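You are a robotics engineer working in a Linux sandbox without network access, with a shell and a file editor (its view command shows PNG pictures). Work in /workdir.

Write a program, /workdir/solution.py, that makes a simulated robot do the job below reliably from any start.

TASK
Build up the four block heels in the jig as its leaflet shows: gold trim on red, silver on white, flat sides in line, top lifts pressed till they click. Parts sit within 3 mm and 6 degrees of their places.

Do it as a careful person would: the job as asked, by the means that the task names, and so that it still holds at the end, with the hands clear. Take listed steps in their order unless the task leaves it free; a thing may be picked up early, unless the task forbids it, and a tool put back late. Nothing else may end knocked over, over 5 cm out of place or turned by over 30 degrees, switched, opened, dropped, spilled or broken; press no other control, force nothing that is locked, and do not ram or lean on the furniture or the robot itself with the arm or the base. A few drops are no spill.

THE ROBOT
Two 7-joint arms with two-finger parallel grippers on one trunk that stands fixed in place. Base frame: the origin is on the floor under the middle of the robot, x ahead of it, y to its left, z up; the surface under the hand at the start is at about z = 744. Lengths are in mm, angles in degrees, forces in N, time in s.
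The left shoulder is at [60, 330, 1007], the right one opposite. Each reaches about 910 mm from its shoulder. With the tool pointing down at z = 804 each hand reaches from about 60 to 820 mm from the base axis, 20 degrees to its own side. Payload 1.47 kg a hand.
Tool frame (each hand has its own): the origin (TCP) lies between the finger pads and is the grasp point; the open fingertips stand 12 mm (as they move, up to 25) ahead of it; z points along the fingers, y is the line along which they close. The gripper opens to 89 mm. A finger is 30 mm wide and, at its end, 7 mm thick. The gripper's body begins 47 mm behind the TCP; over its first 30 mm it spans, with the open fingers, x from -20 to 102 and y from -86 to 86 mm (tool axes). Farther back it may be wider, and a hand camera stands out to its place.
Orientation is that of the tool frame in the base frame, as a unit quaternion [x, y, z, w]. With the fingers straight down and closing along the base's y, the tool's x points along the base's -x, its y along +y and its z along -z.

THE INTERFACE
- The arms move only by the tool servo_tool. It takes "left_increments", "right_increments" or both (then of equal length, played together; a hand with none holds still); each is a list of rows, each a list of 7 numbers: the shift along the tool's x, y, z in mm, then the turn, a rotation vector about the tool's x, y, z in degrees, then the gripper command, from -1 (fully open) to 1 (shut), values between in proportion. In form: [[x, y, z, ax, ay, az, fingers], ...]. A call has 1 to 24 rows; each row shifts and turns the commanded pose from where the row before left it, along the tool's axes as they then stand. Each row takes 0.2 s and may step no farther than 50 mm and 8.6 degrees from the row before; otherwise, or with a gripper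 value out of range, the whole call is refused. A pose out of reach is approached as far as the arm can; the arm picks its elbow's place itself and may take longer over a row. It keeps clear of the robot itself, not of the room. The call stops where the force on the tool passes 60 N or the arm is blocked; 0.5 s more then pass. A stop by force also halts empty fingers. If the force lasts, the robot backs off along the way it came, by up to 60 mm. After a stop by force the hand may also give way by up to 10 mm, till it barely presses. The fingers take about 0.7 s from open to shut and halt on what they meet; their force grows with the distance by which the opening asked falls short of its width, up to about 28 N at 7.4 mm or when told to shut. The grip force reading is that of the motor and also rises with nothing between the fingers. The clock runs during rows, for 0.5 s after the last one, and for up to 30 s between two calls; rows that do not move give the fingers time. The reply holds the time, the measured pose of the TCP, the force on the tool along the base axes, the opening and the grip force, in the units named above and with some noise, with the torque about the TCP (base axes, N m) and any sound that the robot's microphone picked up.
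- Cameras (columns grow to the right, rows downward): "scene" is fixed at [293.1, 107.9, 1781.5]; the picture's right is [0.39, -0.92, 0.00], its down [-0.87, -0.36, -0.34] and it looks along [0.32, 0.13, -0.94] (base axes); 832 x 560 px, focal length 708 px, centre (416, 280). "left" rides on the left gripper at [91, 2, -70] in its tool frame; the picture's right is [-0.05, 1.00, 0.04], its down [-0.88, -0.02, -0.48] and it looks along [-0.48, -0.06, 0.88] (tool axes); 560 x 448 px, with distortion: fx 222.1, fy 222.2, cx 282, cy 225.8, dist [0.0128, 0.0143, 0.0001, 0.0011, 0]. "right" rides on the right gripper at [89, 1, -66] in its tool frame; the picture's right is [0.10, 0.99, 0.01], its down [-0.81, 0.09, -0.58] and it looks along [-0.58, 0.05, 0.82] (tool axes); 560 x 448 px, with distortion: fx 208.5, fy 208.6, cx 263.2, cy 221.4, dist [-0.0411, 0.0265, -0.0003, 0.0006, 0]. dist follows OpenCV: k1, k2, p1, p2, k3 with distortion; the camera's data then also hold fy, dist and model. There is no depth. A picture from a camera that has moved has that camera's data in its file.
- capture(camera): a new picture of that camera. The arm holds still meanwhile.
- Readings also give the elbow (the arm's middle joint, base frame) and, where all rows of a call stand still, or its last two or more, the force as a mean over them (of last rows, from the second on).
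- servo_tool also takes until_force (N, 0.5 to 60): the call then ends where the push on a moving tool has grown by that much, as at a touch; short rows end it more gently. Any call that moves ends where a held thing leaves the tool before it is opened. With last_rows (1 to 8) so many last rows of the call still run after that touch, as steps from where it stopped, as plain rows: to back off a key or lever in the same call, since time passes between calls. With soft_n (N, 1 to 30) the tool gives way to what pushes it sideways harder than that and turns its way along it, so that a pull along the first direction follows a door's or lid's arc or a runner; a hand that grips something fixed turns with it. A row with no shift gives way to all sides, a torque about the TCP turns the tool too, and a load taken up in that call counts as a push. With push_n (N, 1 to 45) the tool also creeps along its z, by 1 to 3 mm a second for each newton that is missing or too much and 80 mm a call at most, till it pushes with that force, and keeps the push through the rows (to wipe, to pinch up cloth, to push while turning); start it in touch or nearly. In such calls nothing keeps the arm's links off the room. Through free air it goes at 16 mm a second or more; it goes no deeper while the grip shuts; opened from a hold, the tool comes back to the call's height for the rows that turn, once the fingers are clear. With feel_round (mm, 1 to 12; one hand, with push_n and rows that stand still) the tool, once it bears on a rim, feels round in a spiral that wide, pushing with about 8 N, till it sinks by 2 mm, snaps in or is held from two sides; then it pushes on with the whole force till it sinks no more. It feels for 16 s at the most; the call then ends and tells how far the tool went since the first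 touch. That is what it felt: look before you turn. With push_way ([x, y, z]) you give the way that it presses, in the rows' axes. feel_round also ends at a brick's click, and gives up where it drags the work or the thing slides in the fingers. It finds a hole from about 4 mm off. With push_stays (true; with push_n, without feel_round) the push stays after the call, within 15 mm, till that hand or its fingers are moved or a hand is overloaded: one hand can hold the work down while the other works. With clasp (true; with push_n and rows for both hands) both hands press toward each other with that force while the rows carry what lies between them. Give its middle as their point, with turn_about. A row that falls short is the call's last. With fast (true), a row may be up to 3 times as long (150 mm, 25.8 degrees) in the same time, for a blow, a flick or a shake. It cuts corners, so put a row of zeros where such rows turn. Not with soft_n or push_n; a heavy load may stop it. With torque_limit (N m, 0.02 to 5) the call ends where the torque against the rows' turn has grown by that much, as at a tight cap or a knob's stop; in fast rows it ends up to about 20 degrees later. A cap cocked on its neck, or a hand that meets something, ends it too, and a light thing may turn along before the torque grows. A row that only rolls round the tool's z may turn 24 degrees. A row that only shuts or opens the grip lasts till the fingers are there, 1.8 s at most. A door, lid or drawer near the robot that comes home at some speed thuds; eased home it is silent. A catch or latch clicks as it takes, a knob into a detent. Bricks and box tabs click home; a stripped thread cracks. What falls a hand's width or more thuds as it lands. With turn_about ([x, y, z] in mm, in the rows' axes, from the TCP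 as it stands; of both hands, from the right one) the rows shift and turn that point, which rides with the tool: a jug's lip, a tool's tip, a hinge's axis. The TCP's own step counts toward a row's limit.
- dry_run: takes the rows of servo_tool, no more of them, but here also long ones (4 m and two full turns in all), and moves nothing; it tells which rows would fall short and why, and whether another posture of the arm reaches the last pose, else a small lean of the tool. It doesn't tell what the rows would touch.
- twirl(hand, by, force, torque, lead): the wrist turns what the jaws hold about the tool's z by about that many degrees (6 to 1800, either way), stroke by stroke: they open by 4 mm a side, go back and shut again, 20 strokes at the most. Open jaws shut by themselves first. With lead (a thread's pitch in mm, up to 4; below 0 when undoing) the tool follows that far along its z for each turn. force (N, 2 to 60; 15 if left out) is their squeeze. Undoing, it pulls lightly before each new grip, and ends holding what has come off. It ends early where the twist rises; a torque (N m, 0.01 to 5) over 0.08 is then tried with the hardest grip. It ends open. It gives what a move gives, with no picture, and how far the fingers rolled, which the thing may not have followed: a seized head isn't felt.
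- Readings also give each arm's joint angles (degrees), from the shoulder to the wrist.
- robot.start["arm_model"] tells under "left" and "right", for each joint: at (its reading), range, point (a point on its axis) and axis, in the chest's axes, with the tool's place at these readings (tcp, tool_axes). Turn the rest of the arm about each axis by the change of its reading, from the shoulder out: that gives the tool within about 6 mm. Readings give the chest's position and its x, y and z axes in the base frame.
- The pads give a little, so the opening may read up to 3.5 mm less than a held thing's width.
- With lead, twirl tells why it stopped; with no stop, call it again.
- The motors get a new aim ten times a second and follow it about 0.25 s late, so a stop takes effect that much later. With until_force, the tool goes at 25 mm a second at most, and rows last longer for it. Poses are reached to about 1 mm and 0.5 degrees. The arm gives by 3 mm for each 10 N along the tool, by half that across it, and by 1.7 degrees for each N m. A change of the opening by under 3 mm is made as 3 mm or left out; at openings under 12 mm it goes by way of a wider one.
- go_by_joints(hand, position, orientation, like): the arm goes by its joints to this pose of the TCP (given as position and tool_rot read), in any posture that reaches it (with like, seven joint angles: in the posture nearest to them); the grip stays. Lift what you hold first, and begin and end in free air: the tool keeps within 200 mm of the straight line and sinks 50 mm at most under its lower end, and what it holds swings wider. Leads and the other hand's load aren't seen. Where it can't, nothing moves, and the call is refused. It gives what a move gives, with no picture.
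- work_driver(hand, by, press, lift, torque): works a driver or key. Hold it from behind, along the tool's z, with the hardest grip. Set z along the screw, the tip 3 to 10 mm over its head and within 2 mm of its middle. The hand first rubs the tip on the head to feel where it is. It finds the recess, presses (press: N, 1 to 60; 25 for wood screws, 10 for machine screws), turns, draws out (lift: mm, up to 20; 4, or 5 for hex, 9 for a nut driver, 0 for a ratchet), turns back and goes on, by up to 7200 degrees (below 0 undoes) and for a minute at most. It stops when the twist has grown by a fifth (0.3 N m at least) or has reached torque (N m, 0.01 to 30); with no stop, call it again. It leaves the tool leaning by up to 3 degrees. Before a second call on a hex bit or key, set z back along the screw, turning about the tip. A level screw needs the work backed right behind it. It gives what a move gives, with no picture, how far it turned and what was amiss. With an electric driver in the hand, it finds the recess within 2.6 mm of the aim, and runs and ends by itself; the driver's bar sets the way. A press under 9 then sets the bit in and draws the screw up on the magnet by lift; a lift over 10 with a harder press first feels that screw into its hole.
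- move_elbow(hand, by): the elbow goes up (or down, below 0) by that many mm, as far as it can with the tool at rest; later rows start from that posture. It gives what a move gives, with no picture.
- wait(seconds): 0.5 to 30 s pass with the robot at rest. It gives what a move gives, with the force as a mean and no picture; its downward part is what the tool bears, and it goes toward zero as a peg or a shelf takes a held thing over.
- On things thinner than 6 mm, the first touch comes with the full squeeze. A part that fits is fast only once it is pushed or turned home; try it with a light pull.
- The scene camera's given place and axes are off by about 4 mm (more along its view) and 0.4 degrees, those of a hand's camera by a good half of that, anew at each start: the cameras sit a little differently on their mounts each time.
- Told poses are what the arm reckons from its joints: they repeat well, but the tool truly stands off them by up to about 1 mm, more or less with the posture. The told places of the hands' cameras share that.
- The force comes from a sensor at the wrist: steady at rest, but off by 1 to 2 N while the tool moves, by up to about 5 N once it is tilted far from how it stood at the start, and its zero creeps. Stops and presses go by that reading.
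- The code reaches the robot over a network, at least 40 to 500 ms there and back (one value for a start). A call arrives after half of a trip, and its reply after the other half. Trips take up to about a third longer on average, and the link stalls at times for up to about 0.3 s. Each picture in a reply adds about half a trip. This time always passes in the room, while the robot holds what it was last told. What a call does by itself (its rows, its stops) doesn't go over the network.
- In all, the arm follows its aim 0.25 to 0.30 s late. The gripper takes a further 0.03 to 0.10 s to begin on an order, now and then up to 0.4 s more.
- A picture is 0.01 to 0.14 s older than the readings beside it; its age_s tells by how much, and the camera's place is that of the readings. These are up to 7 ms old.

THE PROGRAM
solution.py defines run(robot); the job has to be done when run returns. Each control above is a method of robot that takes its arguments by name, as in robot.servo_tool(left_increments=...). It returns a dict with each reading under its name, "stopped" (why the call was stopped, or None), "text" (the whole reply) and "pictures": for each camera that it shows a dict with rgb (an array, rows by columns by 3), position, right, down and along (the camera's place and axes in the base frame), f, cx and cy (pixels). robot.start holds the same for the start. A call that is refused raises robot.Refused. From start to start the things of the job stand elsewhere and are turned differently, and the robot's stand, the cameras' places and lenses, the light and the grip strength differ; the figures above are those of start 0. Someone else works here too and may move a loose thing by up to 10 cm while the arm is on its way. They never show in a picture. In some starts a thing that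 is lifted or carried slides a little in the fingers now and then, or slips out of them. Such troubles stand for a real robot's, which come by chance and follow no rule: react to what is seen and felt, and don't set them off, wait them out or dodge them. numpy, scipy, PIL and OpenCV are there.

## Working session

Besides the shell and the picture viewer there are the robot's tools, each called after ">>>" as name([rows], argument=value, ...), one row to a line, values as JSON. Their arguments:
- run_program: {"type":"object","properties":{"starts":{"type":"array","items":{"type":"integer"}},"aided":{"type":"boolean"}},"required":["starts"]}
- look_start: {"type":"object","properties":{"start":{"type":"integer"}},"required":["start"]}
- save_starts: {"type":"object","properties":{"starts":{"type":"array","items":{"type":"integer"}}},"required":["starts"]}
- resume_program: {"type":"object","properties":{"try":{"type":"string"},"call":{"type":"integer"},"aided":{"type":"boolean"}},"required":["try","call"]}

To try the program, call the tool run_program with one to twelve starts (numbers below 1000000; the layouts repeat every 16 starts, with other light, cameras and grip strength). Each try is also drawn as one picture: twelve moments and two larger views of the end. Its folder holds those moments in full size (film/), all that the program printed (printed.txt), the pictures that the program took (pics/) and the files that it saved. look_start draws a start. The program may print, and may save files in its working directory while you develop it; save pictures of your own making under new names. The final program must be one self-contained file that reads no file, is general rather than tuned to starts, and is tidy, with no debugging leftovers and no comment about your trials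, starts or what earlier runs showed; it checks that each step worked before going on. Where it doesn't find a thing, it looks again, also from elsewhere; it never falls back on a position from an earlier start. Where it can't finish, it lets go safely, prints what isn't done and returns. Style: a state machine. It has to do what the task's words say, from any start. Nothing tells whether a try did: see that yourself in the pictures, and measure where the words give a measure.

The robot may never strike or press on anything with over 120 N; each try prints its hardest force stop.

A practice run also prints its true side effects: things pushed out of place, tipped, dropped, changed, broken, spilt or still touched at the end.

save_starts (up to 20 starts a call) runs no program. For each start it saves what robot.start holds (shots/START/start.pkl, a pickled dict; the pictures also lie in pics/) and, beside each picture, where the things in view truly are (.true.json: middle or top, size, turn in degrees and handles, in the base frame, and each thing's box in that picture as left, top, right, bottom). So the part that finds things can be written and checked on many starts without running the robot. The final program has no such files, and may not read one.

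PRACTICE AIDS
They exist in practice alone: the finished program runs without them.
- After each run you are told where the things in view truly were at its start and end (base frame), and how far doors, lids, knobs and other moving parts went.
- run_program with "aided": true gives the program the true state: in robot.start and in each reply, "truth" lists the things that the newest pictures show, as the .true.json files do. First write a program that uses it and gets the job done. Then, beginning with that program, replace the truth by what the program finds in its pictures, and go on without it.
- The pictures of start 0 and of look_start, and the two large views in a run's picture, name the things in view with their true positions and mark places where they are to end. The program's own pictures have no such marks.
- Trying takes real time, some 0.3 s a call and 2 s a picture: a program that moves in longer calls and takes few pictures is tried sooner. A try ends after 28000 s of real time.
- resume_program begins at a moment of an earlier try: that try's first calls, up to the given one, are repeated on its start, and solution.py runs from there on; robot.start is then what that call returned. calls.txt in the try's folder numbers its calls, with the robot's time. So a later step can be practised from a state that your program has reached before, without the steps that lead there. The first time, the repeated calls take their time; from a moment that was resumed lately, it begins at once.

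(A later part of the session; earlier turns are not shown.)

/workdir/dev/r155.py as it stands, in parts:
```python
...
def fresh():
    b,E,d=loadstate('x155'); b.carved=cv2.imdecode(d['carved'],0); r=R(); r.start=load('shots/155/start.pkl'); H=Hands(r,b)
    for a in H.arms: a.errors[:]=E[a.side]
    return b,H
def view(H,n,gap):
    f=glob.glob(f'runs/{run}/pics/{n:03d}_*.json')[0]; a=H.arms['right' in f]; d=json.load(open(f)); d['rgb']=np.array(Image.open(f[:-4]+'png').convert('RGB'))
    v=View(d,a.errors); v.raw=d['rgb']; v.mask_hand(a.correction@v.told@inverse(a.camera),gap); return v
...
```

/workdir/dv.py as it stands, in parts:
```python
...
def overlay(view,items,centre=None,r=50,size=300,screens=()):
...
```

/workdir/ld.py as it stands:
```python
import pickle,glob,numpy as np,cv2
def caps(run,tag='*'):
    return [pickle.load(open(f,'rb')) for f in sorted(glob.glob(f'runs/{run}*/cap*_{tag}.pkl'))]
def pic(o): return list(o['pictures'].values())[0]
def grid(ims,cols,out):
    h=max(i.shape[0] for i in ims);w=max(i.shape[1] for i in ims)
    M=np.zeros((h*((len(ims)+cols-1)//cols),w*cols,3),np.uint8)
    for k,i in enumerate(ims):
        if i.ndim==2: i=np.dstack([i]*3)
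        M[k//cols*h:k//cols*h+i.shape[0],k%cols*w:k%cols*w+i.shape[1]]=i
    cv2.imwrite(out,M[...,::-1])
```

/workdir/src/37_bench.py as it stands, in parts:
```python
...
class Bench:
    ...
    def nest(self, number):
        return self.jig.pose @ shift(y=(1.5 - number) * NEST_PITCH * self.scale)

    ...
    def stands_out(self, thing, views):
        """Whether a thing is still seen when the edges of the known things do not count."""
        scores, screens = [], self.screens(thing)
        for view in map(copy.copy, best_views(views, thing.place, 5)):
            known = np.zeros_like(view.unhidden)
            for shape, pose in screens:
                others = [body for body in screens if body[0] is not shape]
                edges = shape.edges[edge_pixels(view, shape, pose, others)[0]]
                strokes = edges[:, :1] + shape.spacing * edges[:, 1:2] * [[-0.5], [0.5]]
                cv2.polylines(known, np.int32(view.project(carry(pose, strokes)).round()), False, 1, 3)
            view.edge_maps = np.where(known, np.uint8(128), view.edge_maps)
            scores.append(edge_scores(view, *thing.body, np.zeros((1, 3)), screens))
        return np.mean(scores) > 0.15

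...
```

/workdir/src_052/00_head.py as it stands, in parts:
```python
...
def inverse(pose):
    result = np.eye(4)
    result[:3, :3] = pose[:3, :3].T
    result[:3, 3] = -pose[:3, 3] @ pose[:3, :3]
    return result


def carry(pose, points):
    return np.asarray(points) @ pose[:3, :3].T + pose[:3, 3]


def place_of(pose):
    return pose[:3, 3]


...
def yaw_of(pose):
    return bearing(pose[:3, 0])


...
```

```bash
cd /workdir && cat src/70_job.py
```

```text
# ------------------------------------------------------------------ the job

@dataclasses.dataclass
class Fit:
    """How a kind of part goes in.

    Its seat lies so high over the jig's plate.  At mouth over the seat it meets its
    counterpart, and at release over the seat it is let go.  It is lowered aside of its
    seat, toward the nests' open side, and in the end pressed with so many newtons, at a spot
    so far from its middle.  It is straightened if it is out of line by more than twist.
    """

    seat: float
    mouth: float
    release: float = 0.0
    aside: float = 0.0
    press: float = 0.0
    spot: float = 0.0
    twist: float = 180.0


FITS = {"heel": Fit(0, 8, aside=1.5, twist=3),
        "keeper": Fit(0, PIN_HEIGHT, release=13, press=8, spot=-6),
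        "tube": Fit(TUBE_TOP - TUBE_LENGTH, TUBE_LENGTH + HEEL_HEIGHT - TUBE_TOP, release=12),
        "trim": Fit(HEEL_HEIGHT, TUBE_TOP - HEEL_HEIGHT, spot=14.5, twist=2.5),
        "lift": Fit(HEEL_HEIGHT + TRIM_HEIGHT, LIFT_PIN - 1, release=3, press=50, twist=2.5)}
SURVEY_SHIFTS = (0, 0), (70, 90), (-30, -90), (45, -40)
MOST_TROUBLES, MOST_STRAIGHTENINGS, MOST_TWIST = 10, 8, 6


class Step:
    """One part's place in the leaflet's order."""

    def __init__(self, kind, nest):
        self.kind, self.nest, self.fit = kind, nest, FITS[kind]
        self.part = self.plan = None
        self.pressed = self.in_line = self.done = False
        self.troubles = self.moves = self.straightenings = self.clicks_before = 0
        self.survey_shifts, self.failed = itertools.cycle(SURVEY_SHIFTS), []

    def __str__(self):
        return self.kind if self.kind == "keeper" else f"{self.kind} {self.nest + 1}"

    @property
    def snapped(self):
        return self.pressed and self.kind == "lift"


class Job:
    """The state machine: each state is a method that returns the next state."""

    def __init__(self, robot):
        self.robot, self.bench = robot, Bench()
        self.hands = Hands(robot, self.bench)
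        self.steps = [Step(kind, nest) for kind in FITS for nest in range(COUNTS[kind])]
        self.step, self.arm, self.views = self.steps[0], self.hands.arms[0], []
        self.origin = self.lost_at = self.crooked = None
        self.tries = 0

    def run(self):
        state = self.survey
        while state:
            try:
                state = state()
            except (Trouble, self.robot.Refused) as trouble:
                print(f"{self.step}: {trouble}")
                self.step.troubles += 1
                state = self.recover if self.step.troubles < MOST_TROUBLES + 2 else self.finish
        undone = [str(step) for step in self.steps if not (step.done and step.in_line)]
        print("Not done: " + ", ".join(undone) if undone else "All four heels are built up.")

    # What the states share.

    @property
    def part(self):
        return self.step.part

    @property
    def plan(self):
        return self.step.plan

    def step_of(self, kind):
        """The step that puts a kind of part on the stack at hand."""
        return next(step for step in self.steps if (step.kind, step.nest) == (kind, self.step.nest))

    def seat(self):
        bench = self.bench
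        if self.step.kind == "keeper":
            return bench.jig.pose @ shift(PIN_X * bench.scale)
        return bench.nest(self.step.nest) @ shift(z=self.step.fit.seat * bench.scale)

    def planner(self):
        return Planner(self.bench, self.hands.arms, self.part, self.seat(), self.step.failed)

    def loose_parts(self):
        """The known parts that would do for this step, the one at hand first."""
        label = self.bench.labels[self.step.nest]
        colour = {"heel": label, "trim": TRIM_FOR[label]}.get(self.step.kind)
        built_in = [step.part for step in self.steps if step.done]
        parts = [part for part in self.bench.all_of(self.step.kind)
                 if part.colour == colour and part not in built_in]
        return sorted(parts, key=lambda part: (part is not self.part, -part.place[1]))

    def see_held(self, view, carried):
        """Bring the part's pose in the fingers up to date; on its way it may have slid down."""
        arm, part = self.arm, self.part
        pose = view.tool @ arm.hold
        if carried and part.kind != "tube":
            slid = [shift(z=-depth) @ pose for depth in np.arange(0, 14, 0.5)]
            scores = [edge_scores(view, part.shape, lower, offsets_within(0.5, 0.5)).max()
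                      + 0.1 * (lower is slid[0]) for lower in slid]
            pose = slid[np.argmax(scores)]
        leeway = 1.5, 1, 0.3 if carried else 0.03, 0.5, 3, 0.01 if part.kind == "tube" else 4
        axes = turn(Z * bearing(np.cross(view.tool[:3, 1], Z)))
        pose, share = refit([view], part.shape, pose, leeway, axes=axes)
        note("held", part, pose, share, view)
        if share > 0.45:
            part.pose, arm.hold = pose, inverse(view.tool) @ pose
        return share > 0.45 or part.kind == "tube"

    def see_keeper(self):
        """Bring the keeper's pose up to date, with both of its ends in the picture."""
        arm, part = self.arm, self.part
        spin = wrap(2 * (bearing(part.pose[:3, 1]) + 90 - arm.azimuth(part.place))) / 2
        if not self.bench.see_again(part, [self.hands.look(arm, part.place, 160, spin)]):
            raise Trouble("the part is not where it was")

    def see_trim(self, trim):
        """Look at the flat side of the plate under the lift; tells whether it is seen."""
        arm, lift, seat = self.arm, self.part, self.seat()
        place = lift.place - Z * TRIM_HEIGHT * self.bench.scale
        spin = np.clip(wrap(yaw_of(seat) + 180 - arm.azimuth(place)), -165, 165)
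        for beyond, lean in ((50, 20), (10, 0)):
            view = self.hands.look(arm, carry(seat, (beyond, 0, 5)), 65, spin, lean)
            _, from_here = search([view], lift.shape, [lift.pose], offsets_within(7, 0.5))[0]
            trim.pose = moved_to(seat, place + place_of(from_here - lift.pose))
            if self.bench.see_flat_side(trim, view):
                trim.pose = moved_to(trim.pose, place)
                return True
        return False

    def see_heel(self, heel):
        """Look straight down between the heel and the keeper; tells whether its foot is seen."""
        heel.pose = self.bench.nest(self.step.nest)
        slit = carry(heel.pose, (-HEEL_FOOT, 0, 5))
        inward = unit((self.arm.shoulder - slit) * (1, 1, 0))
        view = self.hands.look(self.arm, slit + 67 * inward, 75, lean=8)
        return self.bench.see_flat_side(heel, view)

    def parts_to_check(self):
        """The parts that this step may have turned, each with how far it may be out of line."""
        step, trim, heel = self.step, self.step_of("trim"), self.step_of("heel")
        whole_stack = step.kind == "lift" and not step.pressed
        if whole_stack and self.see_trim(trim.part):
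            yield trim.part, trim.fit.twist
        yield step.part, step.fit.twist + 1.5 * step.snapped
        if whole_stack and self.see_heel(heel.part):
            yield heel.part, heel.fit.twist + 0.7

    def let_go(self, step):
        """Open the fingers from a step's grasp without a jerk, and rise."""
        arm = self.arm
        arm.ease()
        arm.open_to(step.plan.grasp.width + 8)
        self.part.pose, arm.hold = self.plan.goal, None
        arm.nudge(Z * (50 if step.kind in ("heel", "keeper") else 35), stride=10)

    def touch(self, ways, relief, depth):
        """Lower shut fingers at the easiest of some poses till they touch; returns that pose."""
        self.arm, tool = min(ways, key=lambda way: strain(*way, [0], relief, 0)
                             + 2 * (way[0] is not self.arm))
        self.hands.go(self.arm, shift(z=45) @ tool)
        self.arm.open_to(0)
        self.arm.sink_to(tool[2, 3] - depth, 3)
        return tool

    def inspect(self, point):
        """Look at a spot from three sides for the part that is missing."""
        bench, kind, arm = self.bench, self.step.kind, self.hands.nearest(point)
        point = np.append(point[:2], bench.level)
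        distance = {"tube": 110, "keeper": 190}.get(kind, 150)
        views = [self.hands.look(arm, point, distance, spin) for spin in (-100, 0, 100)]
        note("lost", views, point)
        bench.find(kind, views, [*bench.odd_spots(views, point, 80), point])
        if not bench.lacks(kind):
            self.step.part = bench.all_of(kind)[-1]

    # The states.

    def survey(self):
        """Look over the bench and find the jig."""
        self.views = self.hands.survey(next(self.step.survey_shifts))
        self.bench.find_jig(self.views)
        self.bench.calibrate(self.views, self.hands.arms)
        self.bench.carve(self.views)
        return self.measure_jig

    def measure_jig(self):
        """Look at the jig closely with both hands."""
        bench = self.bench
        for arm in reversed(self.hands.arms):
            point = min((place_of(bench.nest(k)) for k in (0.5, 2.5)),
                        key=lambda point: norm(point - arm.shoulder))
            views = [self.hands.look(arm, point, 125, spin, lean)
                     for spin, lean in ((-100, 0), (0, 30), (0, 0), (100, 0))]
            bench.calibrate_roughly(views, arm)
            self.views += views
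        bench.calibrate(self.views, self.hands.arms)
        return self.touch_jig

    def touch_jig(self):
        """Feel in an empty nest how high the jig's plate lies."""
        bench = self.bench
        ways = [(arm, bench.nest(k) @ pinch((-4, 0, 0), yaw, 0, 0))
                for arm in self.hands.arms for k in range(4) for yaw in range(0, 360, 90)]
        tool = self.touch(ways, bench.relief(without=bench.jig), 9)
        height = place_of(self.arm.pose - tool)[2]
        self.arm.nudge(Z * 45)
        if abs(height) > 7:
            raise Trouble("the jig is not where it was seen")
        note("plate", height)
        bench.jig.pose = shift(z=height) @ bench.jig.pose
        bench.calibrate(self.views, self.hands.arms, 0.01)
        return self.find_parts

    def find_parts(self):
        """Find the nests' labels, the racks and the parts in the pictures taken so far."""
        bench = self.bench
        bench.read_labels(self.views)
        bench.carve(self.views)
        for kind in COUNTS:
            bench.find(kind, self.views)
        bench.usual_oddities = bench.oddities(self.views)
        self.views, self.lost_at = [], bench.jig.place
        return self.choose

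    def choose(self):
        """Take up the leaflet's next step, and plan its part's next move."""
        waiting = [step for step in self.steps if not step.done]
        if not waiting or max(waiting[0].troubles, waiting[0].moves / 2) >= MOST_TROUBLES:
            return self.finish
        self.step = step = waiting[0]
        step.plan, step.moves = None, step.moves + 1
        if not self.loose_parts():
            return self.sweep
        for berth, part in itertools.product(BERTHS, self.loose_parts()):
            self.bench.berth, step.part = berth, part
            step.plan = self.planner().best()
            if self.plan:
                self.arm = self.plan.arm
                return self.approach
        self.bench.berth = BERTHS[0]
        if self.step.kind == "keeper":
            return self.shove
        raise Trouble("no hand can get at the part")

    def shove(self):
        """Swing the keeper off the jig's edge, so that a finger fits between them."""
        way = self.planner().shove()
        if not way:
            raise Trouble("no hand can get at the part")
        self.arm, (start, *stops) = way
        self.see_keeper()
        self.hands.go(self.arm, shift(z=60) @ start)
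        self.arm.open_to(0)
        if not self.arm.close_in(start, (20, 0)):
            raise Trouble("the fingers met something")
        for stop in stops:
            self.arm.slide(stop, 3, until_force=8)
        self.arm.nudge(3 * unit(place_of(start - stops[0])))
        self.arm.nudge(Z * 60, stride=10)
        return self.search

    def approach(self):
        """Bring the open fingers round the part, looking at it on the way."""
        arm, part, grasp = self.arm, self.part, self.plan.grasp
        self.step.failed.append(part.pose @ grasp.tool)
        if part.kind == "keeper":
            self.see_keeper()
        self.hands.go(arm, shift(z=60) @ part.pose @ grasp.tool)
        arm.open_to(grasp.opening)
        for reach, heights in ((6, [28]), (3, [14, 5, 0])):
            if not self.bench.see_again(part, [arm.picture()], reach):
                raise Trouble("the part is not where it was")
            tool = part.pose @ grasp.tool
            if not arm.close_in(tool, heights) and place_of(arm.pose - tool)[2] > 2.5:
                raise Trouble("the fingers met something")
        if grasp.on_floor:
            arm.sink_to(tool[2, 3] - 6, 1)
            arm.nudge(Z * (0.6 + tip_reach(grasp.width) - tip_reach(grasp.opening)))
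        return self.grip

    def grip(self):
        """Shut the fingers, see how the part sits in them, and lift it."""
        arm, part, grasp = self.arm, self.part, self.plan.grasp
        arm.open_to(0)
        least = LEAST_HOLD if grasp.good_for < SEATING else max(grasp.width - 4.5, LEAST_HOLD)
        if not least < arm.gap < grasp.opening - 2:
            arm.open_to(grasp.opening)
            raise Trouble("the fingers did not get the part")
        self.origin, self.tries = part.pose, 0
        arm.hold = inverse(arm.pose) @ part.pose
        arm.hold[1, 3] = inverse(grasp.tool)[1, 3]
        self.see_held(arm.picture(), carried=False)
        if arm.nudge(Z * 60, stride=8)["stopped"] or not arm.holding:
            raise Trouble("the part did not come along")
        self.step.failed.pop()
        return self.carry_over if self.plan.final else self.put_down

    def put_down(self):
        """Set the part down on the mat."""
        arm, part, plan = self.arm, self.part, self.plan
        tool = plan.goal @ plan.grasp.tool
        self.hands.go(arm, shift(z=45) @ tool, part)
        arm.sink_to(tool[2, 3] - 6, 3)
        arm.open_to(plan.grasp.opening)
        part.pose, arm.hold = plan.goal, None
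        arm.nudge(-20 * tool[:3, 2], stride=5)
        arm.nudge(Z * 45, stride=12)
        steady = plan.grasp.good_for > CARRYING and tilt_of(self.origin) < 60
        if steady and self.bench.see_again(part, [arm.picture()]):
            return self.choose
        return self.search

    def carry_over(self):
        """Bring the part over its seat, and see both of them in one picture."""
        arm, part, plan, bench = self.arm, self.part, self.plan, self.bench
        self.tries += 1
        over = self.step.fit.mouth + (50 if part.kind in ("heel", "keeper") else 30)
        self.hands.go(arm, shift(z=over) @ plan.goal @ inverse(arm.hold), part)
        if part.kind in ("heel", "keeper", "tube"):
            arm.nudge(-Z * 12)
        view = arm.picture()
        if not arm.holding or not self.see_held(view, carried=True):
            raise Trouble("the part has slipped")
        if part.kind in ("heel", "keeper"):
            bench.see_again(bench.jig, [view], 3, [0])
        seat, nest = self.seat(), bench.nest(self.step.nest)
        if part.kind == "tube":
            seat[:2, 3] = dark_spot(view, carry(nest, Z * HEEL_HEIGHT * bench.scale),
                                    HEEL_BORE * bench.scale)[0][:2]
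        elif part.kind in ("trim", "lift"):
            mouth = bench.tube_mouth(view, carry(nest, Z * TUBE_TOP * bench.scale))
            seat[:2, 3] = seat[:2, 3] if mouth is None else mouth[:2]
        note("spot", place_of(seat - self.seat())[:2])
        plan.goal = seat @ turn(Z * 30 * round((yaw_of(plan.goal) - yaw_of(seat)) / 30))
        return self.insert

    def insert(self):
        """Lower the part into its seat, feeling round for the way in where it meets a rim."""
        arm, goal, fit, scale = self.arm, self.plan.goal, self.step.fit, self.bench.scale
        tool = goal @ inverse(arm.hold)
        lowest = tool[2, 3] + (fit.release * scale or -3)
        entered = tool[2, 3] + scale * (0.6 * fit.release + 0.4 * fit.mouth)
        self.step.clicks_before = self.hands.clicks
        entry = shift(*-fit.aside * goal[:3, 0]) @ tool
        if arm.close_in(entry, fit.mouth * scale + np.array([9, 6, 3])):
            arm.slide(moved_to(entry, (*entry[:2, 3], lowest)), 1.5, until_force=4)
        note("left", arm.pose[2, 3] - tool[2, 3])
        if arm.pose[2, 3] > entered and arm.holding:
            if self.step.kind == "lift" and self.tries != 2:
                arm.tap_round(entered)
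            else:
                arm.feel_round(1 + 2 * self.tries, 6)
            arm.sink_to(lowest)
            note("felt", place_of(arm.pose - tool))
        if arm.pose[2, 3] > entered or norm(place_of(arm.pose - tool)[:2]) > 7 or not arm.holding:
            raise Trouble("it did not go in")
        if fit.aside:
            arm.slide(moved_to(tool, (*tool[:2, 3], arm.pose[2, 3] + 0.3)), 0.7, until_force=3)
        return self.release

    def release(self):
        """Let the seated part go."""
        self.let_go(self.step)
        return self.check

    def check(self):
        """See that the part sits in its place; in doubt, from three sides."""
        step, part, bench = self.step, self.part, self.bench
        views, expected = [self.arm.picture()], part.pose
        if not bench.see_again(part, views, 2) or norm(place_of(part.pose - expected)) > 2:
            part.pose = expected
            views += [self.hands.look(self.arm, part.place, 90, spin) for spin in (-70, 70)]
            if not bench.see_again(part, views, 3, range(0, 360, 8)) and not step.pressed:
                raise Trouble("it is not in its place")
        return self.check_line

    def check_line(self):
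        """See that the flat sides are in line; a lift may have turned the parts under it."""
        step = self.step
        for thing, limit in self.parts_to_check():
            error = inverse(self.seat()) @ thing.pose
            note("error", thing.kind, place_of(error), yaw_of(error))
            self.step_of(thing.kind).in_line = abs(yaw_of(error)) <= max(limit, MOST_TWIST)
            turned = abs(yaw_of(error)) > limit + step.straightenings / 5
            shifted = thing.kind == "heel" and norm(place_of(error)[:2]) > 1.8
            if (turned or shifted) and step.straightenings < MOST_STRAIGHTENINGS:
                self.crooked = thing
                return self.straighten
        if (step.fit.press or step.troubles) and not step.pressed:
            return self.press
        step.done, self.bench.doubts = True, []
        return self.choose

    def straighten(self):
        """Take hold of a seated part again and turn it in line; a lift is then pressed anew."""
        step, part, nest = self.step, self.crooked, self.bench.nest(self.step.nest)
        note("! straighten", part.kind, round(yaw_of(inverse(nest) @ part.pose), 1))
        holder, hover = (self.step_of("heel"), 55) if part.kind == "heel" else (step, 40)
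        self.arm = arm = holder.plan.arm
        rise = 0 if step.snapped else {"heel": 0, "trim": 1.5, "lift": 2.5}[part.kind]
        step.straightenings, step.pressed = step.straightenings + 1, False
        tool = part.pose @ holder.plan.grasp.tool
        self.hands.go(arm, shift(z=hover) @ tool)
        arm.open_to(holder.plan.grasp.width + 10)
        if not arm.close_in(tool, (hover - 22, 6, 0.5)):
            raise Trouble("the fingers met something")
        arm.open_to(0)
        arm.nudge(Z * rise)
        goal = nest if part.kind == "heel" else moved_to(nest, part.place)
        arm.slide(goal @ inverse(part.pose) @ arm.aim, 1, until_force=5)
        self.plan.goal, part.pose = goal @ inverse(part.pose) @ self.part.pose, goal
        self.let_go(holder)
        return self.check

    def press(self):
        """Feel that the part is down; press the keeper home, and a lift till it clicks."""
        step, part, bench = self.step, self.part, self.bench
        top = part.pose @ shift(step.fit.spot, 0, HEIGHTS[part.kind] * bench.scale)
        if part.kind == "keeper":
            top = self.seat() @ inverse(part.pose) @ top
        yaws = (90, -90) if step.fit.spot else range(0, 360, 30)
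        ways = [(arm, top @ pinch((0, 0, 0), yaw, 0, 0)) for arm in self.hands.arms for yaw in yaws]
        tool = self.touch(ways, bench.relief(without=part), 5)
        arm = self.arm
        if step.fit.press and abs(place_of(arm.pose - tool)[2]) < 4.5:
            arm.press(step.fit.press * (0.6 if self.hands.clicks > step.clicks_before else 1))
        left = place_of(arm.pose - tool)[2]
        note("left", left)
        arm.nudge(Z * 45)
        arm.open_to(50)
        clicked = self.hands.clicks > step.clicks_before
        step.pressed = clicked and left > -4.5 if part.kind == "lift" else abs(left) < 2.5
        if not step.pressed:
            raise Trouble("it does not go home")
        return self.check

    def recover(self):
        """Back off after a trouble, and decide how to go on."""
        arm, part, plan = self.arm, self.part, self.plan
        if not self.bench.labels:
            return self.survey if self.step.troubles < len(SURVEY_SHIFTS) else self.finish
        arm.ease()
        carried = arm.hold is not None
        if carried:
            part.pose = arm.pose @ arm.hold
        if arm.pose[2, 3] < self.bench.level + 130:
            arm.nudge(Z * 45, stride=5)
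        if arm.holding and plan.final and self.tries < 3:
            return self.carry_over
        if arm.holding:
            part.pose, plan.final = self.origin, False
            plan.goal = self.planner().resting_place(arm, plan.grasp)
            return self.put_down
        arm.hold = None
        if carried and plan.final and norm(place_of(part.pose - plan.goal)[:2]) < 8:
            part.pose = plan.goal
            arm.open_to(50)
            return self.check
        return self.search if self.step.troubles < MOST_TROUBLES else self.finish

    def search(self):
        """Look for the step's part round where it was last; what cannot be had may be no part."""
        if self.part:
            self.bench.things.remove(self.part)
            self.lost_at, self.step.part = self.part.place, None
            self.bench.doubts.append(self.lost_at)
            self.inspect(self.lost_at)
        return self.choose if self.part else self.sweep

    def sweep(self):
        """Look for a missing part over the whole bench, and closely where something is odd."""
        bench, kind = self.bench, self.step.kind
        views = self.hands.survey(next(self.step.survey_shifts))
        bench.find("tube rack", views)
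        bench.find(kind, views)
        for spot in bench.odd_spots(views, self.lost_at, 400):
            if bench.lacks(kind):
                with contextlib.suppress(Trouble):
                    self.inspect(spot)
        if not self.loose_parts():
            bench.doubts.clear()
            raise Trouble("the part is not in sight")
        return self.choose

    def finish(self):
        """Let go of whatever is still held, and bring the hands clear."""
        if self.arm.holding:
            self.arm.sink_to(self.bench.level, 5)
            self.arm.open_to(self.plan.grasp.opening)
            self.arm.nudge(Z * 60, stride=12)
        for arm in self.hands.arms:
            with contextlib.suppress(Trouble):
                self.hands.park(arm)


def run(robot):
    Job(robot).run()
```

```bash
cd /workdir && cat dev/r155.py dev/losts.py dev/tubecand2.py dev/lostfirst.py build.sh ed.py; ls runs | tail -40
```

```text
from dev.rebuild import *
import os
run='052_start155'
def seat(b,kind,n): return b.jig.pose@shift(PIN_X*b.scale) if kind=='keeper' else b.nest(n)@shift(z=FITS[kind].seat*b.scale)
if not os.path.exists('runs/x155/state0001.pkl'):
    b,H,vs,raw=rebuild(run,155); steps=[]
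    print([(t.kind,t.colour) for t in b.things]); b.things=[t for t in b.things if t.kind not in('heel','keeper','tube')]
    for kind in FITS:
        for n in range(COUNTS[kind]):
            if kind in('heel','keeper') or (kind=='tube' and n<3):
                steps.append((len(b.things),True)); b.things.append(Thing(kind,b.scale,seat(b,kind,n),b.labels[n] if kind=='heel' else None))
            else: steps.append((None,False))
    os.makedirs('runs/x155',exist_ok=True)
    pickle.dump(dict(jig=[*b.jig.place,yaw_of(b.jig.pose),b.scale],labels=b.labels,top=cv2.imencode('.png',b.top)[1],carved=cv2.imencode('.png',b.carved)[1],clutter=cv2.imencode('.png',b.clutter)[1],things=[(t.kind,t.pose,t.colour) for t in b.things[1:]],E=[a.errors for a in H.arms],steps=steps),open('runs/x155/state0001.pkl','wb'))
def fresh():
    b,E,d=loadstate('x155'); b.carved=cv2.imdecode(d['carved'],0); r=R(); r.start=load('shots/155/start.pkl'); H=Hands(r,b)
    for a in H.arms: a.errors[:]=E[a.side]
    return b,H
def view(H,n,gap):
    f=glob.glob(f'runs/{run}/pics/{n:03d}_*.json')[0]; a=H.arms['right' in f]; d=json.load(open(f)); d['rgb']=np.array(Image.open(f[:-4]+'png').convert('RGB'))
    v=View(d,a.errors); v.raw=d['rgb']; v.mask_hand(a.correction@v.told@inverse(a.camera),gap); return v
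if __name__=='__main__':
    ims=[]
    for ns,gap in (((364,367,369),50),((389,391,393),16),((432,434,436),50),((440,443,445),50),((451,453,456),50)):
        b,H=fresh(); vs=[view(H,n,gap) for n in ns]; p=place_of(b.nest(3))*[1,1,0]+Z*b.level if ns[0]==364 else np.array([593,272,b.level])
        b.find('tube',vs,[*b.odd_spots(vs,p,80),p])
        if b.lacks('tube'): print(ns,'none'); continue
        t=b.things[-1]; L=inverse(b.nest(3))@t.pose; print(ns,'foot',place_of(L),'top',carry(L,Z*TUBE_LENGTH*b.scale),round(tilt_of(L)),end=' ')
        ims.append(np.vstack([overlay(v,[t.body],(590,270,785),32,260,b.screens(t)) for v in vs]))
        p=Planner(b,H.arms,t,seat(b,'tube',3),[]).best()
        if p:
            T=t.pose@p.grasp.tool; print(p.arm.side,round(p.cost,1),p.grasp.good_for,round(p.grasp.width,1),round(p.grasp.opening,1),'lean',round(180-tilt_of(T)),'ends in tool',carry(inverse(p.grasp.tool),[Z*0,Z*35])-Z*25)
        else: print('no plan')
    cv2.imwrite('v/b155.png',np.hstack(ims)[...,::-1])
    for n in (375,377,448,467,470,472,474,477,479,484,486,489,492,494):
        T=view(H,n,20).tool; print(n,place_of(inverse(b.nest(3))@T@shift(z=25)).round(1),round(180-tilt_of(T)))
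"""all recorded inspections: yields name, kind, bench, views, point, true centres (unknown parts only)"""
import dv,re
from dv import *
N={'tube':'tube','trim':'trim','lift':'lift','heel':'block heel','keep':'keeper'}
def pad(E): return {k:np.append(e,np.zeros(8-len(e))) for k,e in E.items()}
def mid(t): k=t.shape.corners; return carry(t.pose,(k.min(0)+k.max(0))/2)
def listing(kinds):
    out=[]
    for f in sorted(glob.glob('runs/0[2-5]*/lost*.jpg')):
        run=f.split('/')[1]; n=int(f[-8:-4])
        if run[:3]<'025' or not glob.glob(f'runs/{run}/state{n:04d}.pkl'): continue
        fs=[c for c in sorted(glob.glob(f'runs/{run}/cap*.pkl')) if callno(c)<=n][-3:]
        if fs[-1].split('_')[-1][:4] in kinds: out.append((run,n,fs))
    for run in sorted(glob.glob('runs/020*')):
        fs=capfiles(run[5:],'*-drop')
        out+=[(run[5:],callno(fs[k]),fs[k:k+3]) for k in range(0,len(fs),3) if fs[k].split('_')[-1][:4] in kinds]
    if 'tube' in kinds: out+=[('x155',gap,ns) for ns,gap in (((364,367,369),50),((389,391,393),16),((423,425,427),16),((432,434,436),16),((440,443,445),16),((451,453,456),21),((459,461,463),21))]
    return out
def case(run,n,fs):
    if run=='x155':
        from dev.r155 import fresh,view
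        b,H=fresh(); vs=[view(H,k,n) for k in fs]
        return f'155/{fs[0]}','tube',b,vs,np.array([*({364:(575,258),389:(525,250)}.get(fs[0],(585,280))),b.level]),[dict(centre=np.array([593,272,783.]),tilt=7)]
    o=[load(f) for f in fs]; kind=fs[-1].split('_')[-1][:4]; b,E,d=loadstate(run,n); E=pad(E); vs=[mkview(x,E) for x in o]
    b.carved=cv2.imdecode(d.get('carved',d['clutter']),0); name=N[kind]; kind={'keep':'keeper'}.get(kind,kind)
    T=vs[1].tool; p=place_of(T)+T[:3,2]*(b.level-T[2,3])/T[2,2]
    T={tuple(t['centre']):t for x in o for t in x.get('truth') or [] if name in t['name'] and 'rack' not in t['name']}.values()
    T=[t for t in T if all(norm((t['centre']-mid(q)))>7 for q in b.all_of(kind)) and norm((t['centre']-p)[:2])<130]
    return f"{run.replace('_start','/')}/{n}",kind,b,vs,p,T
if __name__=='__main__':
    for c in listing(sys.argv[2:])[int(sys.argv[1])::2]:
        name,kind,b,vs,p,T=case(*c)
        if not b.lacks(kind): continue
        n=len(b.things); t0=time.time(); spots=[*b.odd_spots(vs,p,80),p]; b.find(kind,vs,spots)
        res=[('OK' if any(norm(t['centre']-mid(q))<5 for t in T) else 'FALSE')+f"t{tilt_of(q.pose):.0f}s{search(vs,q.shape,[q.pose],np.zeros((1,3)),b.screens(q))[0][0]:.2f}" for q in b.things[n:]]
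        print(name,kind,[(round(t['tilt']),round(min(norm((t['centre']-s)[:2]) for s in spots))) for t in T],*res,flush=True)
from dev.losts import *
def blank(b,v):
    w=copy.copy(v); m=np.zeros(v.unhidden.shape,np.uint8)
    for t in b.things:
        seen,px,_=edge_pixels(v,*t.body,b.screens(t)); e=t.shape.edges[seen]
        ends=np.stack([v.project(carry(t.pose,e[:,0]+k*t.shape.spacing*e[:,1])) for k in(-.5,.5)],1)
        cv2.polylines(m,np.int32(np.round(ends)),False,1,3)
    w.edge_maps=np.where(m>0,128,v.edge_maps).astype(np.uint8); return w
for f in sorted(glob.glob('dev/tc_/*')):
    c,ms=load(f); name,kind,b,vs,p,T=case(*c); ws=[blank(b,v) for v in vs]; rows=[]
    for k,s,pose in ms:
        t=Thing('tube',b.scale,pose); ok=any(norm(q['centre']-mid(t))<4 for q in T); top=carry(pose,Z*TUBE_LENGTH*b.scale)
        if b.overlaps_kin(t): continue
        mo=[b.tube_mouth(v,top) for v in vs]; mo=sum(m is not None and norm(m-top)<1.5 for m in mo)
        rows.append((ok,s,search(ws,t.shape,[pose],np.zeros((1,3)),b.screens(t))[0][0],mo,round(tilt_of(pose)),k))
    fmt=lambda r:f's{r[1]:.2f} b{r[2]:.2f} m{r[3]} t{r[4]} k{r[5]}'
    tr=[r for r in rows if r[0]]; fa=[r for r in rows if not r[0]]
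    print(name,[round(t['tilt']) for t in T],'TRUE',*([fmt(max(tr,key=lambda r:r[1]))] if tr else []),'| FALSE',len(fa),*{fmt(max(fa,key=lambda r:r[i]))+' ;' for i in (1,2,3) if fa})


_choose0=Job.choose
def choose(s):
    if s.step.moves==0 and s.step is s.steps[0]:
        s.step=next(t for t in s.steps if not t.done); s.inspect(s.lost_at)
    return _choose0(s)
Job.choose=choose
#!/bin/sh
# dev build; "./build.sh final" gives the clean program
cd /workdir
if [ "$1" = final ]; then cat src/*.py | grep -v "^ *note(" > solution.py; else cat src/*.py dev/log.py dev/devjob.py $1 > solution.py; fi
python3 -c "import solution"
def sub(p,a,b):
    p='/workdir/'+p; s=open(p).read(); assert s.count(a)==1,(p,a,s.count(a)); open(p,'w').write(s.replace(a,b))
def between(p,a,b,new):
    p='/workdir/'+p; s=open(p).read(); i=s.index(a); j=s.index(b,i) if b else len(s); open(p,'w').write(s[:i]+new+s[j:])
044_start126
045_start123
045_start124
045_start125
045_start126
045_start127
045_start130
046_start134
046_start135
046_start136
046_start137
046_start138
046_start139
046_start140
046_start141
046_start142
046_start143
046_start144
046_start145
049_start143
050_start110
050_start117
050_start121
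050_start131
050_start141
050_start143
051_start143
052_start146
052_start147
052_start148
052_start149
052_start150
052_start151
052_start152
052_start153
052_start154
052_start155
052_start156
052_start157
x155
```

```bash
cd /workdir && cat dev/devjob.py dev/log.py dev/drop.py dev/rebuild.py dv.py; cat runs/052_start155/printed.txt
```

```text
import traceback
NAMES={'heel':'block heel','keeper':'keeper','tube':'tube','trim':'trim','lift':'lift'}
class DevJob(Job):
    def __init__(s, robot):
        super().__init__(robot); s.robot=robot; s.k=0; globals()['note']=s.note
        names=[n for n in vars(Job) if not n.startswith('_')]
        for name in names[names.index('survey'):]: setattr(s,name,s.wrapped(name,getattr(s,name)))
        if 'RESUME' in globals():
            d=pickle.load(open(RESUME,'rb')); b=s.bench; b.set_jig(d['jig']); b.labels=d['labels']; b.top=cv2.imdecode(d['top'],0); b.clutter=cv2.imdecode(d['clutter'],0)
            b.carved=cv2.imdecode(d.get('carved',d['clutter']),0); b.things+=[Thing(k,b.scale,p,c) for k,p,c in d['things']]
            for t,(i,done) in zip(s.steps,d['steps']): t.part,t.done,t.in_line=b.things[i] if i else None,done,done
            for a,e in zip(s.hands.arms,d['E']): a.errors[:len(e)]=e; a.grip=float(np.clip(1-2*a.gap/FULL_GAP,-1,1))
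            s.survey=s.choose; s.lost_at=np.array(globals().get("LOST",b.jig.place),float)
    def wrapped(s,name,f):
        def g():
            s.robot.tag=f'{s.step}'.replace(' ','')+'-'+name; t=time.process_time()
            if name=='choose': s.dump()
            s.robot.note('STATE',s.step,name,'call',s.robot.n)
            try: r=f()
            except Trouble as e: s.robot.note('TROUBLE',s.step,name,e); raise
            if name in('measure_jig','find_parts'): s.robot.note('jig',s.bench.jig.place,round(yaw_of(s.bench.jig.pose),2),'level',round(s.bench.level,2),'scale',round(s.bench.scale,3),*[a.errors for a in s.hands.arms],s.bench.labels)
            if name=='find_parts': s.robot.note('found',len(s.bench.things))
            if name=='choose' and r==s.approach: s.robot.note('PLAN',s.step,s.arm.side,s.part.place,f't{tilt_of(s.part.pose):.0f}>{tilt_of(s.plan.goal):.0f} g{s.plan.grasp.good_for}','lean',round(180-tilt_of(s.part.pose@s.plan.grasp.tool)),round(180-tilt_of(s.plan.goal@s.plan.grasp.tool)),'yaw',round(yaw_of(s.plan.grasp.tool)),'final' if s.plan.final else f'RELAY {place_of(s.plan.goal)}')
            return r
        g.__name__=name
        return g
    def dump(s):
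        b=s.bench
        d=dict(jig=[*b.jig.place,yaw_of(b.jig.pose),b.scale],labels=b.labels,top=cv2.imencode('.png',b.top)[1],carved=cv2.imencode('.png',b.carved)[1],clutter=cv2.imencode('.png',b.clutter)[1],things=[(t.kind,t.pose,t.colour) for t in b.things[1:]],E=[a.errors for a in s.hands.arms],steps=[(b.things.index(t.part) if t.part in b.things else None,t.done) for t in s.steps])
        pickle.dump(d,open(f'state{s.robot.n:04d}.pkl','wb'))
    def err(s,thing,pose):
        c=[t for t in (s.robot.truth or []) if NAMES.get(thing.kind,'#') in t['name']]
        if not c: return ''
        k=thing.shape.corners; mid=carry(pose,(k.min(0)+k.max(0))/2); t=min(c,key=lambda t:norm(mid-t['centre']))
        return f"true-est {np.round(t['centre']-mid,1)} yaw {wrap(t['yaw']+90-yaw_of(pose)) if thing.kind!='tube' else 0:.1f} tilt {t['tilt']}/{tilt_of(pose):.1f}"
    def note(s,what,*a):
        if what in('seen','held'):
            thing,pose,share,view=a; old=view.tool@s.arm.hold if what=='held' else thing.pose
            d=place_of(pose)-place_of(old); r=turn_of(pose@inverse(old))
            if what=='held': d=d@view.tool[:3,:3]; r=r@view.tool[:3,:3]
            s.robot.note(what,thing.kind,f'share {share:.2f} moved',d,'turned',r.round(1),s.err(thing,pose))
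            im=cv2.resize(view.rgb,None,fx=2,fy=2,interpolation=cv2.INTER_CUBIC).clip(0,255).astype(np.uint8)
            for p in edge_pixels(view,thing.shape,pose,s.bench.screens(thing) if what=='seen' else ())[1]: cv2.circle(im,(int(round(2*p[0]+.5)),int(round(2*p[1]+.5))),1,(0,255,255),-1)
            if thing.kind not in('jig','keeper'): im=cv2.getRectSubPix(im,(280,280),tuple(map(float,2*view.project(carry(pose,thing.shape.corners.mean(0))))))
            cv2.imwrite(f'ov{s.robot.n:04d}_{s.robot.tag}_{what}_{thing.kind}.jpg',im[...,::-1])
        elif what=='lost':
            s.dump()
            cv2.imwrite(f'lost{s.robot.n:04d}.jpg',np.hstack([v.rgb for v in a[0]])[...,::-1].astype(np.uint8))
            s.robot.note('! lost at',a[1].round(),[(t['centre'],t['yaw'],t['tilt']) for t in s.robot.truth or [] if NAMES[s.step.kind] in t['name'] and 'rack' not in t['name'] and norm((t['centre']-a[1])[:2])<130])
        else: s.robot.note(what,*a)
def run(robot):
    robot=Logged(robot)
    try: DevJob(robot).run()
    except Exception: print(traceback.format_exc()[-900:])


import pickle, time
np.set_printoptions(precision=2, suppress=True, linewidth=170)
class Logged:
    def __init__(s, robot, verbose=False):
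        s._r=robot; s.start=robot.start; s.Refused=robot.Refused; s.n=0; s.last=dict(robot.start); s.tag=''; s.verbose=verbose
        s.f=open('log.txt','w'); s.truth=robot.start.get('truth')
        for c in ('left','right','scene'):
            if c not in s.start['pictures']: s.start['pictures'][c]=robot.capture(camera=c)['pictures'][c]; s.n+=1
        pickle.dump({k:v for k,v in robot.start.items()},open('start.pkl','wb'))
    def note(s,*a):
        print('#',*a,file=s.f,flush=True)
    def __getattr__(s,name):
        def call(**kw):
            try: o=getattr(s._r,name)(**kw); s.n+=1
            except s.Refused as e:
                s.note('! REFUSED',name,str(e)[:60],*[np.round(kw[k],0) for k in('position','like') if k in kw],'from',np.round(s.last.get(str(kw.get('hand'))+'_joint angles',0))); raise
            if 'truth' in o: s.truth=o['truth']
            if name=='capture':
                d=dict(o); d['last']={k:v for k,v in s.last.items() if k not in('pictures','text','truth','arm_model')}
                pickle.dump(d,open(f"cap{s.n:04d}_{kw['camera']}_{s.tag}.pkl",'wb')); print(s.n,'capture',kw['camera'],s.tag,file=s.f,flush=True)
            elif name!='dry_run':
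                s.last.update(o); h=kw.get('hand') or ('right' if 'right_increments' in kw else 'left')
                rows=kw.get(h+'_increments'); opt={k:v for k,v in kw.items() if 'increments' not in k and k not in('hand','position','orientation','like')}
                extra=[l for l in o['text'].split('\n') if not l.startswith(('left','right','time','chest'))]
                print(s.n,o['time'],name[:5],h[0],np.sum(rows,0)[:3] if rows else '',opt or '','p',o[h+'_position'],'F',o[h+'_force'],'gap',o[h+'_finger_gap'],o[h+'_gripper_force'],' | '.join(e.replace('the force on the tool changed by as much as was asked; the commanded pose now lies on the row\'s line, as far along as the tool got','touch') for e in extra),file=s.f,flush=True)
            return o
        return call


# practice only: let parts fall on their way, and let the real recovery deal with them
class DevJob(DevJob):
    def __init__(s, robot):
        s.rng=np.random.default_rng(int(sum(robot.start['left_position'])*10)+SEED); s.dropped=set()
        super().__init__(robot)
    def choose(s):
        if s.step.troubles>=4 or s.step.moves>9:
            print('GAVE UP',s.step); s.step.done=True
            if s.step.kind in('heel','keeper'): return s.finish
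        if next((t for t in s.steps if not t.done),s.step).kind==STOP: return s.finish
        return Job.choose(s)
    def carry_over(s):
        arm,part=s.arm,s.part
        if part.kind not in DROP or s.step in s.dropped: return Job.carry_over(s)
        s.dropped.add(s.step)
        over=s.step.fit.mouth+(50 if part.kind in('heel','keeper') else 30)
        end=shift(z=over)@s.plan.goal@inverse(arm.hold); f=s.rng.choice([0.4,0.7,0.9,1.0])
        p=place_of(arm.pose)*(1-f)+place_of(end)*f; p[2]=end[2,3]+s.rng.uniform(0,20)*(f<1); way=unit(place_of(end-arm.pose)*(1,1,0))*(40 if f<1 else 10)
        T=moved_to(end,p-way)@turn(Y*s.rng.uniform(-1,1)*(25 if part.kind=='heel' else 3))
        if not arm.reaches(T): T=shift(*-way)@end
        s.hands.go(arm,T,part)
        arm.grip=-1.; arm.nudge(way*2,stride=35); arm.open_to(0); arm.nudge(-way/2)
        s.robot.note('! dropped',f)
        raise Trouble('let fall')
import dv
from dv import *
from dev.pc import *
class R: pass
def rebuild(run,start):
    r=R(); r.start=load(f'shots/{start}/start.pkl'); b=Bench(); H=Hands(r,b); A={a.side:a for a in H.arms}; vs=[]
    for f in [f for f in sorted(glob.glob(f'runs/{run}/pics/*.json')) if '/000_' not in f][:18]:
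        a=A[f.split('_')[-1][:-5]]; d=json.load(open(f)); d['rgb']=np.array(Image.open(f[:-4]+'png').convert('RGB'))
        v=View(d,a.errors); v.raw=d["rgb"]; v.mask_hand(v.told@inverse(a.camera),88.8); vs.append(v)
    E=H.arms
    b.find_jig(vs[:10]); b.calibrate(vs[:10],E); b.calibrate_roughly(vs[10:14],E[1]); b.calibrate_roughly(vs[14:],E[0]); b.calibrate(vs,E); b.calibrate(vs,E); b.read_labels(vs)
    m=b.map_clutter; b.map_clutter=lambda:None; b.carve(vs); raw=b.carved.copy(); b.map_clutter=m; m()
    for k in COUNTS: b.find(k,vs)
    del b.map_clutter
    return b,H,vs,raw
if __name__=='__main__':
    b,H,vs,raw=rebuild(*sys.argv[1:])
    pickle.dump(dict(raw=raw,top=b.top,carved=b.carved,clutter=b.clutter,jig=[*b.jig.place,yaw_of(b.jig.pose),b.scale],things=[(t.kind,t.pose,t.colour) for t in b.things[1:]]),open(f'dev/bench{sys.argv[2]}.pkl','wb'))
    ims=[cv2.applyColorMap(m,cv2.COLORMAP_JET)*(0.55+0.45*b.top[...,None]) for m in (raw,b.clutter)]
    cv2.imwrite('v/a.png',np.hstack([cv2.resize(i[::-1,::-1].astype(np.uint8),None,fx=.42,fy=.42,interpolation=cv2.INTER_AREA) for i in ims]))
    print(b.level,len(b.things))
import glob,pickle,sys,time
for _f in sorted(glob.glob('/workdir/src/*.py')): exec(compile(open(_f).read(),_f,'exec'))
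from ld import *
np.set_printoptions(precision=2, suppress=True, linewidth=170)
def ortho(v,x0,x1,y0,y1,z,res):
    xs=np.arange(x1,x0,-res);ys=np.arange(y1,y0,-res)
    P=np.stack([*np.meshgrid(xs,ys,indexing='ij'),np.full((len(xs),len(ys)),z)],-1)
    px=v.project(P); return (sample(v.rgb,px)*v.shows(px)[...,None]).astype(np.uint8)
def overlay(view,items,centre=None,r=50,size=300,screens=()):
    if centre is None: c=view.middle
    else: c=view.project(np.array(centre,float))
    x0,y0=c[0]-r,c[1]-r; k=size/(2*r)
    im=cv2.warpAffine(view.rgb,np.array([[k,0,-k*x0],[0,k,-k*y0]]),(size,size),flags=cv2.INTER_CUBIC).clip(0,255).astype(np.uint8)
    for shape,pose in items:
        _,px,_=edge_pixels(view,shape,pose,screens)
        for p in px: cv2.circle(im,(int(round((p[0]-x0)*k)),int(round((p[1]-y0)*k))),1 if k>2.5 else 0,(0,255,255),-1)
    return im
def tool(last,h):
    P=shift(*last[h+'_position']); P[:3,:3]=Rotation.from_quat(last[h+'_tool_rot']).as_matrix(); return P
def mkview(o,E=None):
    c=list(o['pictures'])[0]; v=View(pic(o),E[c] if E else np.zeros(6)); v.cam=c
    if c!='scene': v.mask_hand(tool(o['last'],c),o['last'][c+'_finger_gap'])
    return v
def startview(s,c):
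    st=pickle.load(open(f'shots/{s}/start.pkl','rb')); return mkview({'pictures':{c:st['pictures'][c]},'last':st})
def showmat(v,s=0.6):
    im=v.rgb.copy(); im[v.mat>0]=im[v.mat>0]*0.3+[0,0,150]; im[v.unhidden==0]=im[v.unhidden==0]*.8+[50,0,0]
    return cv2.resize(im.clip(0,255).astype(np.uint8),(336,250),interpolation=cv2.INTER_AREA)
def loadstate(run,before=10**9):
    f=[f for f in sorted(glob.glob(f'runs/{run}/state*.pkl')) if int(f[-8:-4])<=before][-1]
    d=pickle.load(open(f,'rb')); b=Bench(); b.set_jig(d['jig']); b.labels=d['labels']
    b.top=cv2.imdecode(d['top'],0); b.clutter=cv2.imdecode(d['clutter'],0)
    b.things+=[Thing(k,b.scale,p,c) for k,p,c in d['things']]
    return b,dict(zip(('left','right'),d['E'])),d
def capfiles(run,tag): return sorted(glob.glob(f'runs/{run}/cap*_{tag}.pkl'))
def load(f): return pickle.load(open(f,'rb'))
def callno(f): return int(f.split('/cap')[1][:4])
def note(*a): pass
heel 4: the part is not where it was
tube 4: the left arm was stopped on its way: stopped (left hand): the held thing left the tool; the commanded pose is now the measured one
tube 4: it is not in its place
tube 4: the fingers did not get the part
tube 4: no hand can get at the part
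tube 4: no hand can get at the part
tube 4: the part is not where it was
tube 4: no hand can get at the part
tube 4: the part is not where it was
tube 4: the fingers met something
tube 4: the fingers did not get the part
Not done: tube 4, trim 1, trim 2, trim 3, trim 4, lift 1, lift 2, lift 3, lift 4
```

```bash
cd /workdir && sed -i 's/return np.mean(scores) > 0.15/return np.mean(scores) > 0.125/' src/37_bench.py && cat > dev/t.py <<'E'
from dev.r155 import *
b,H=fresh()
ims=[]
for ns,gap in (((364,367,369),50),((432,434,436),16)):
    vs=[view(H,n,gap) for n in ns]
    ims.append(np.hstack([overlay(v,[],(585,268,780),55,400) for v in vs]))
cv2.imwrite('v/b155.png',np.vstack(ims)[...,::-1])
print(b.scale, place_of(b.nest(3)), yaw_of(b.nest(3)), carry(inverse(b.nest(3)),[593,272,783]))
E
python3 -m dev.t
```

```text
1.0173241340691774 [575.17 258.44 757.36] 4.922055770460757 [18.92 11.98 25.64]
```

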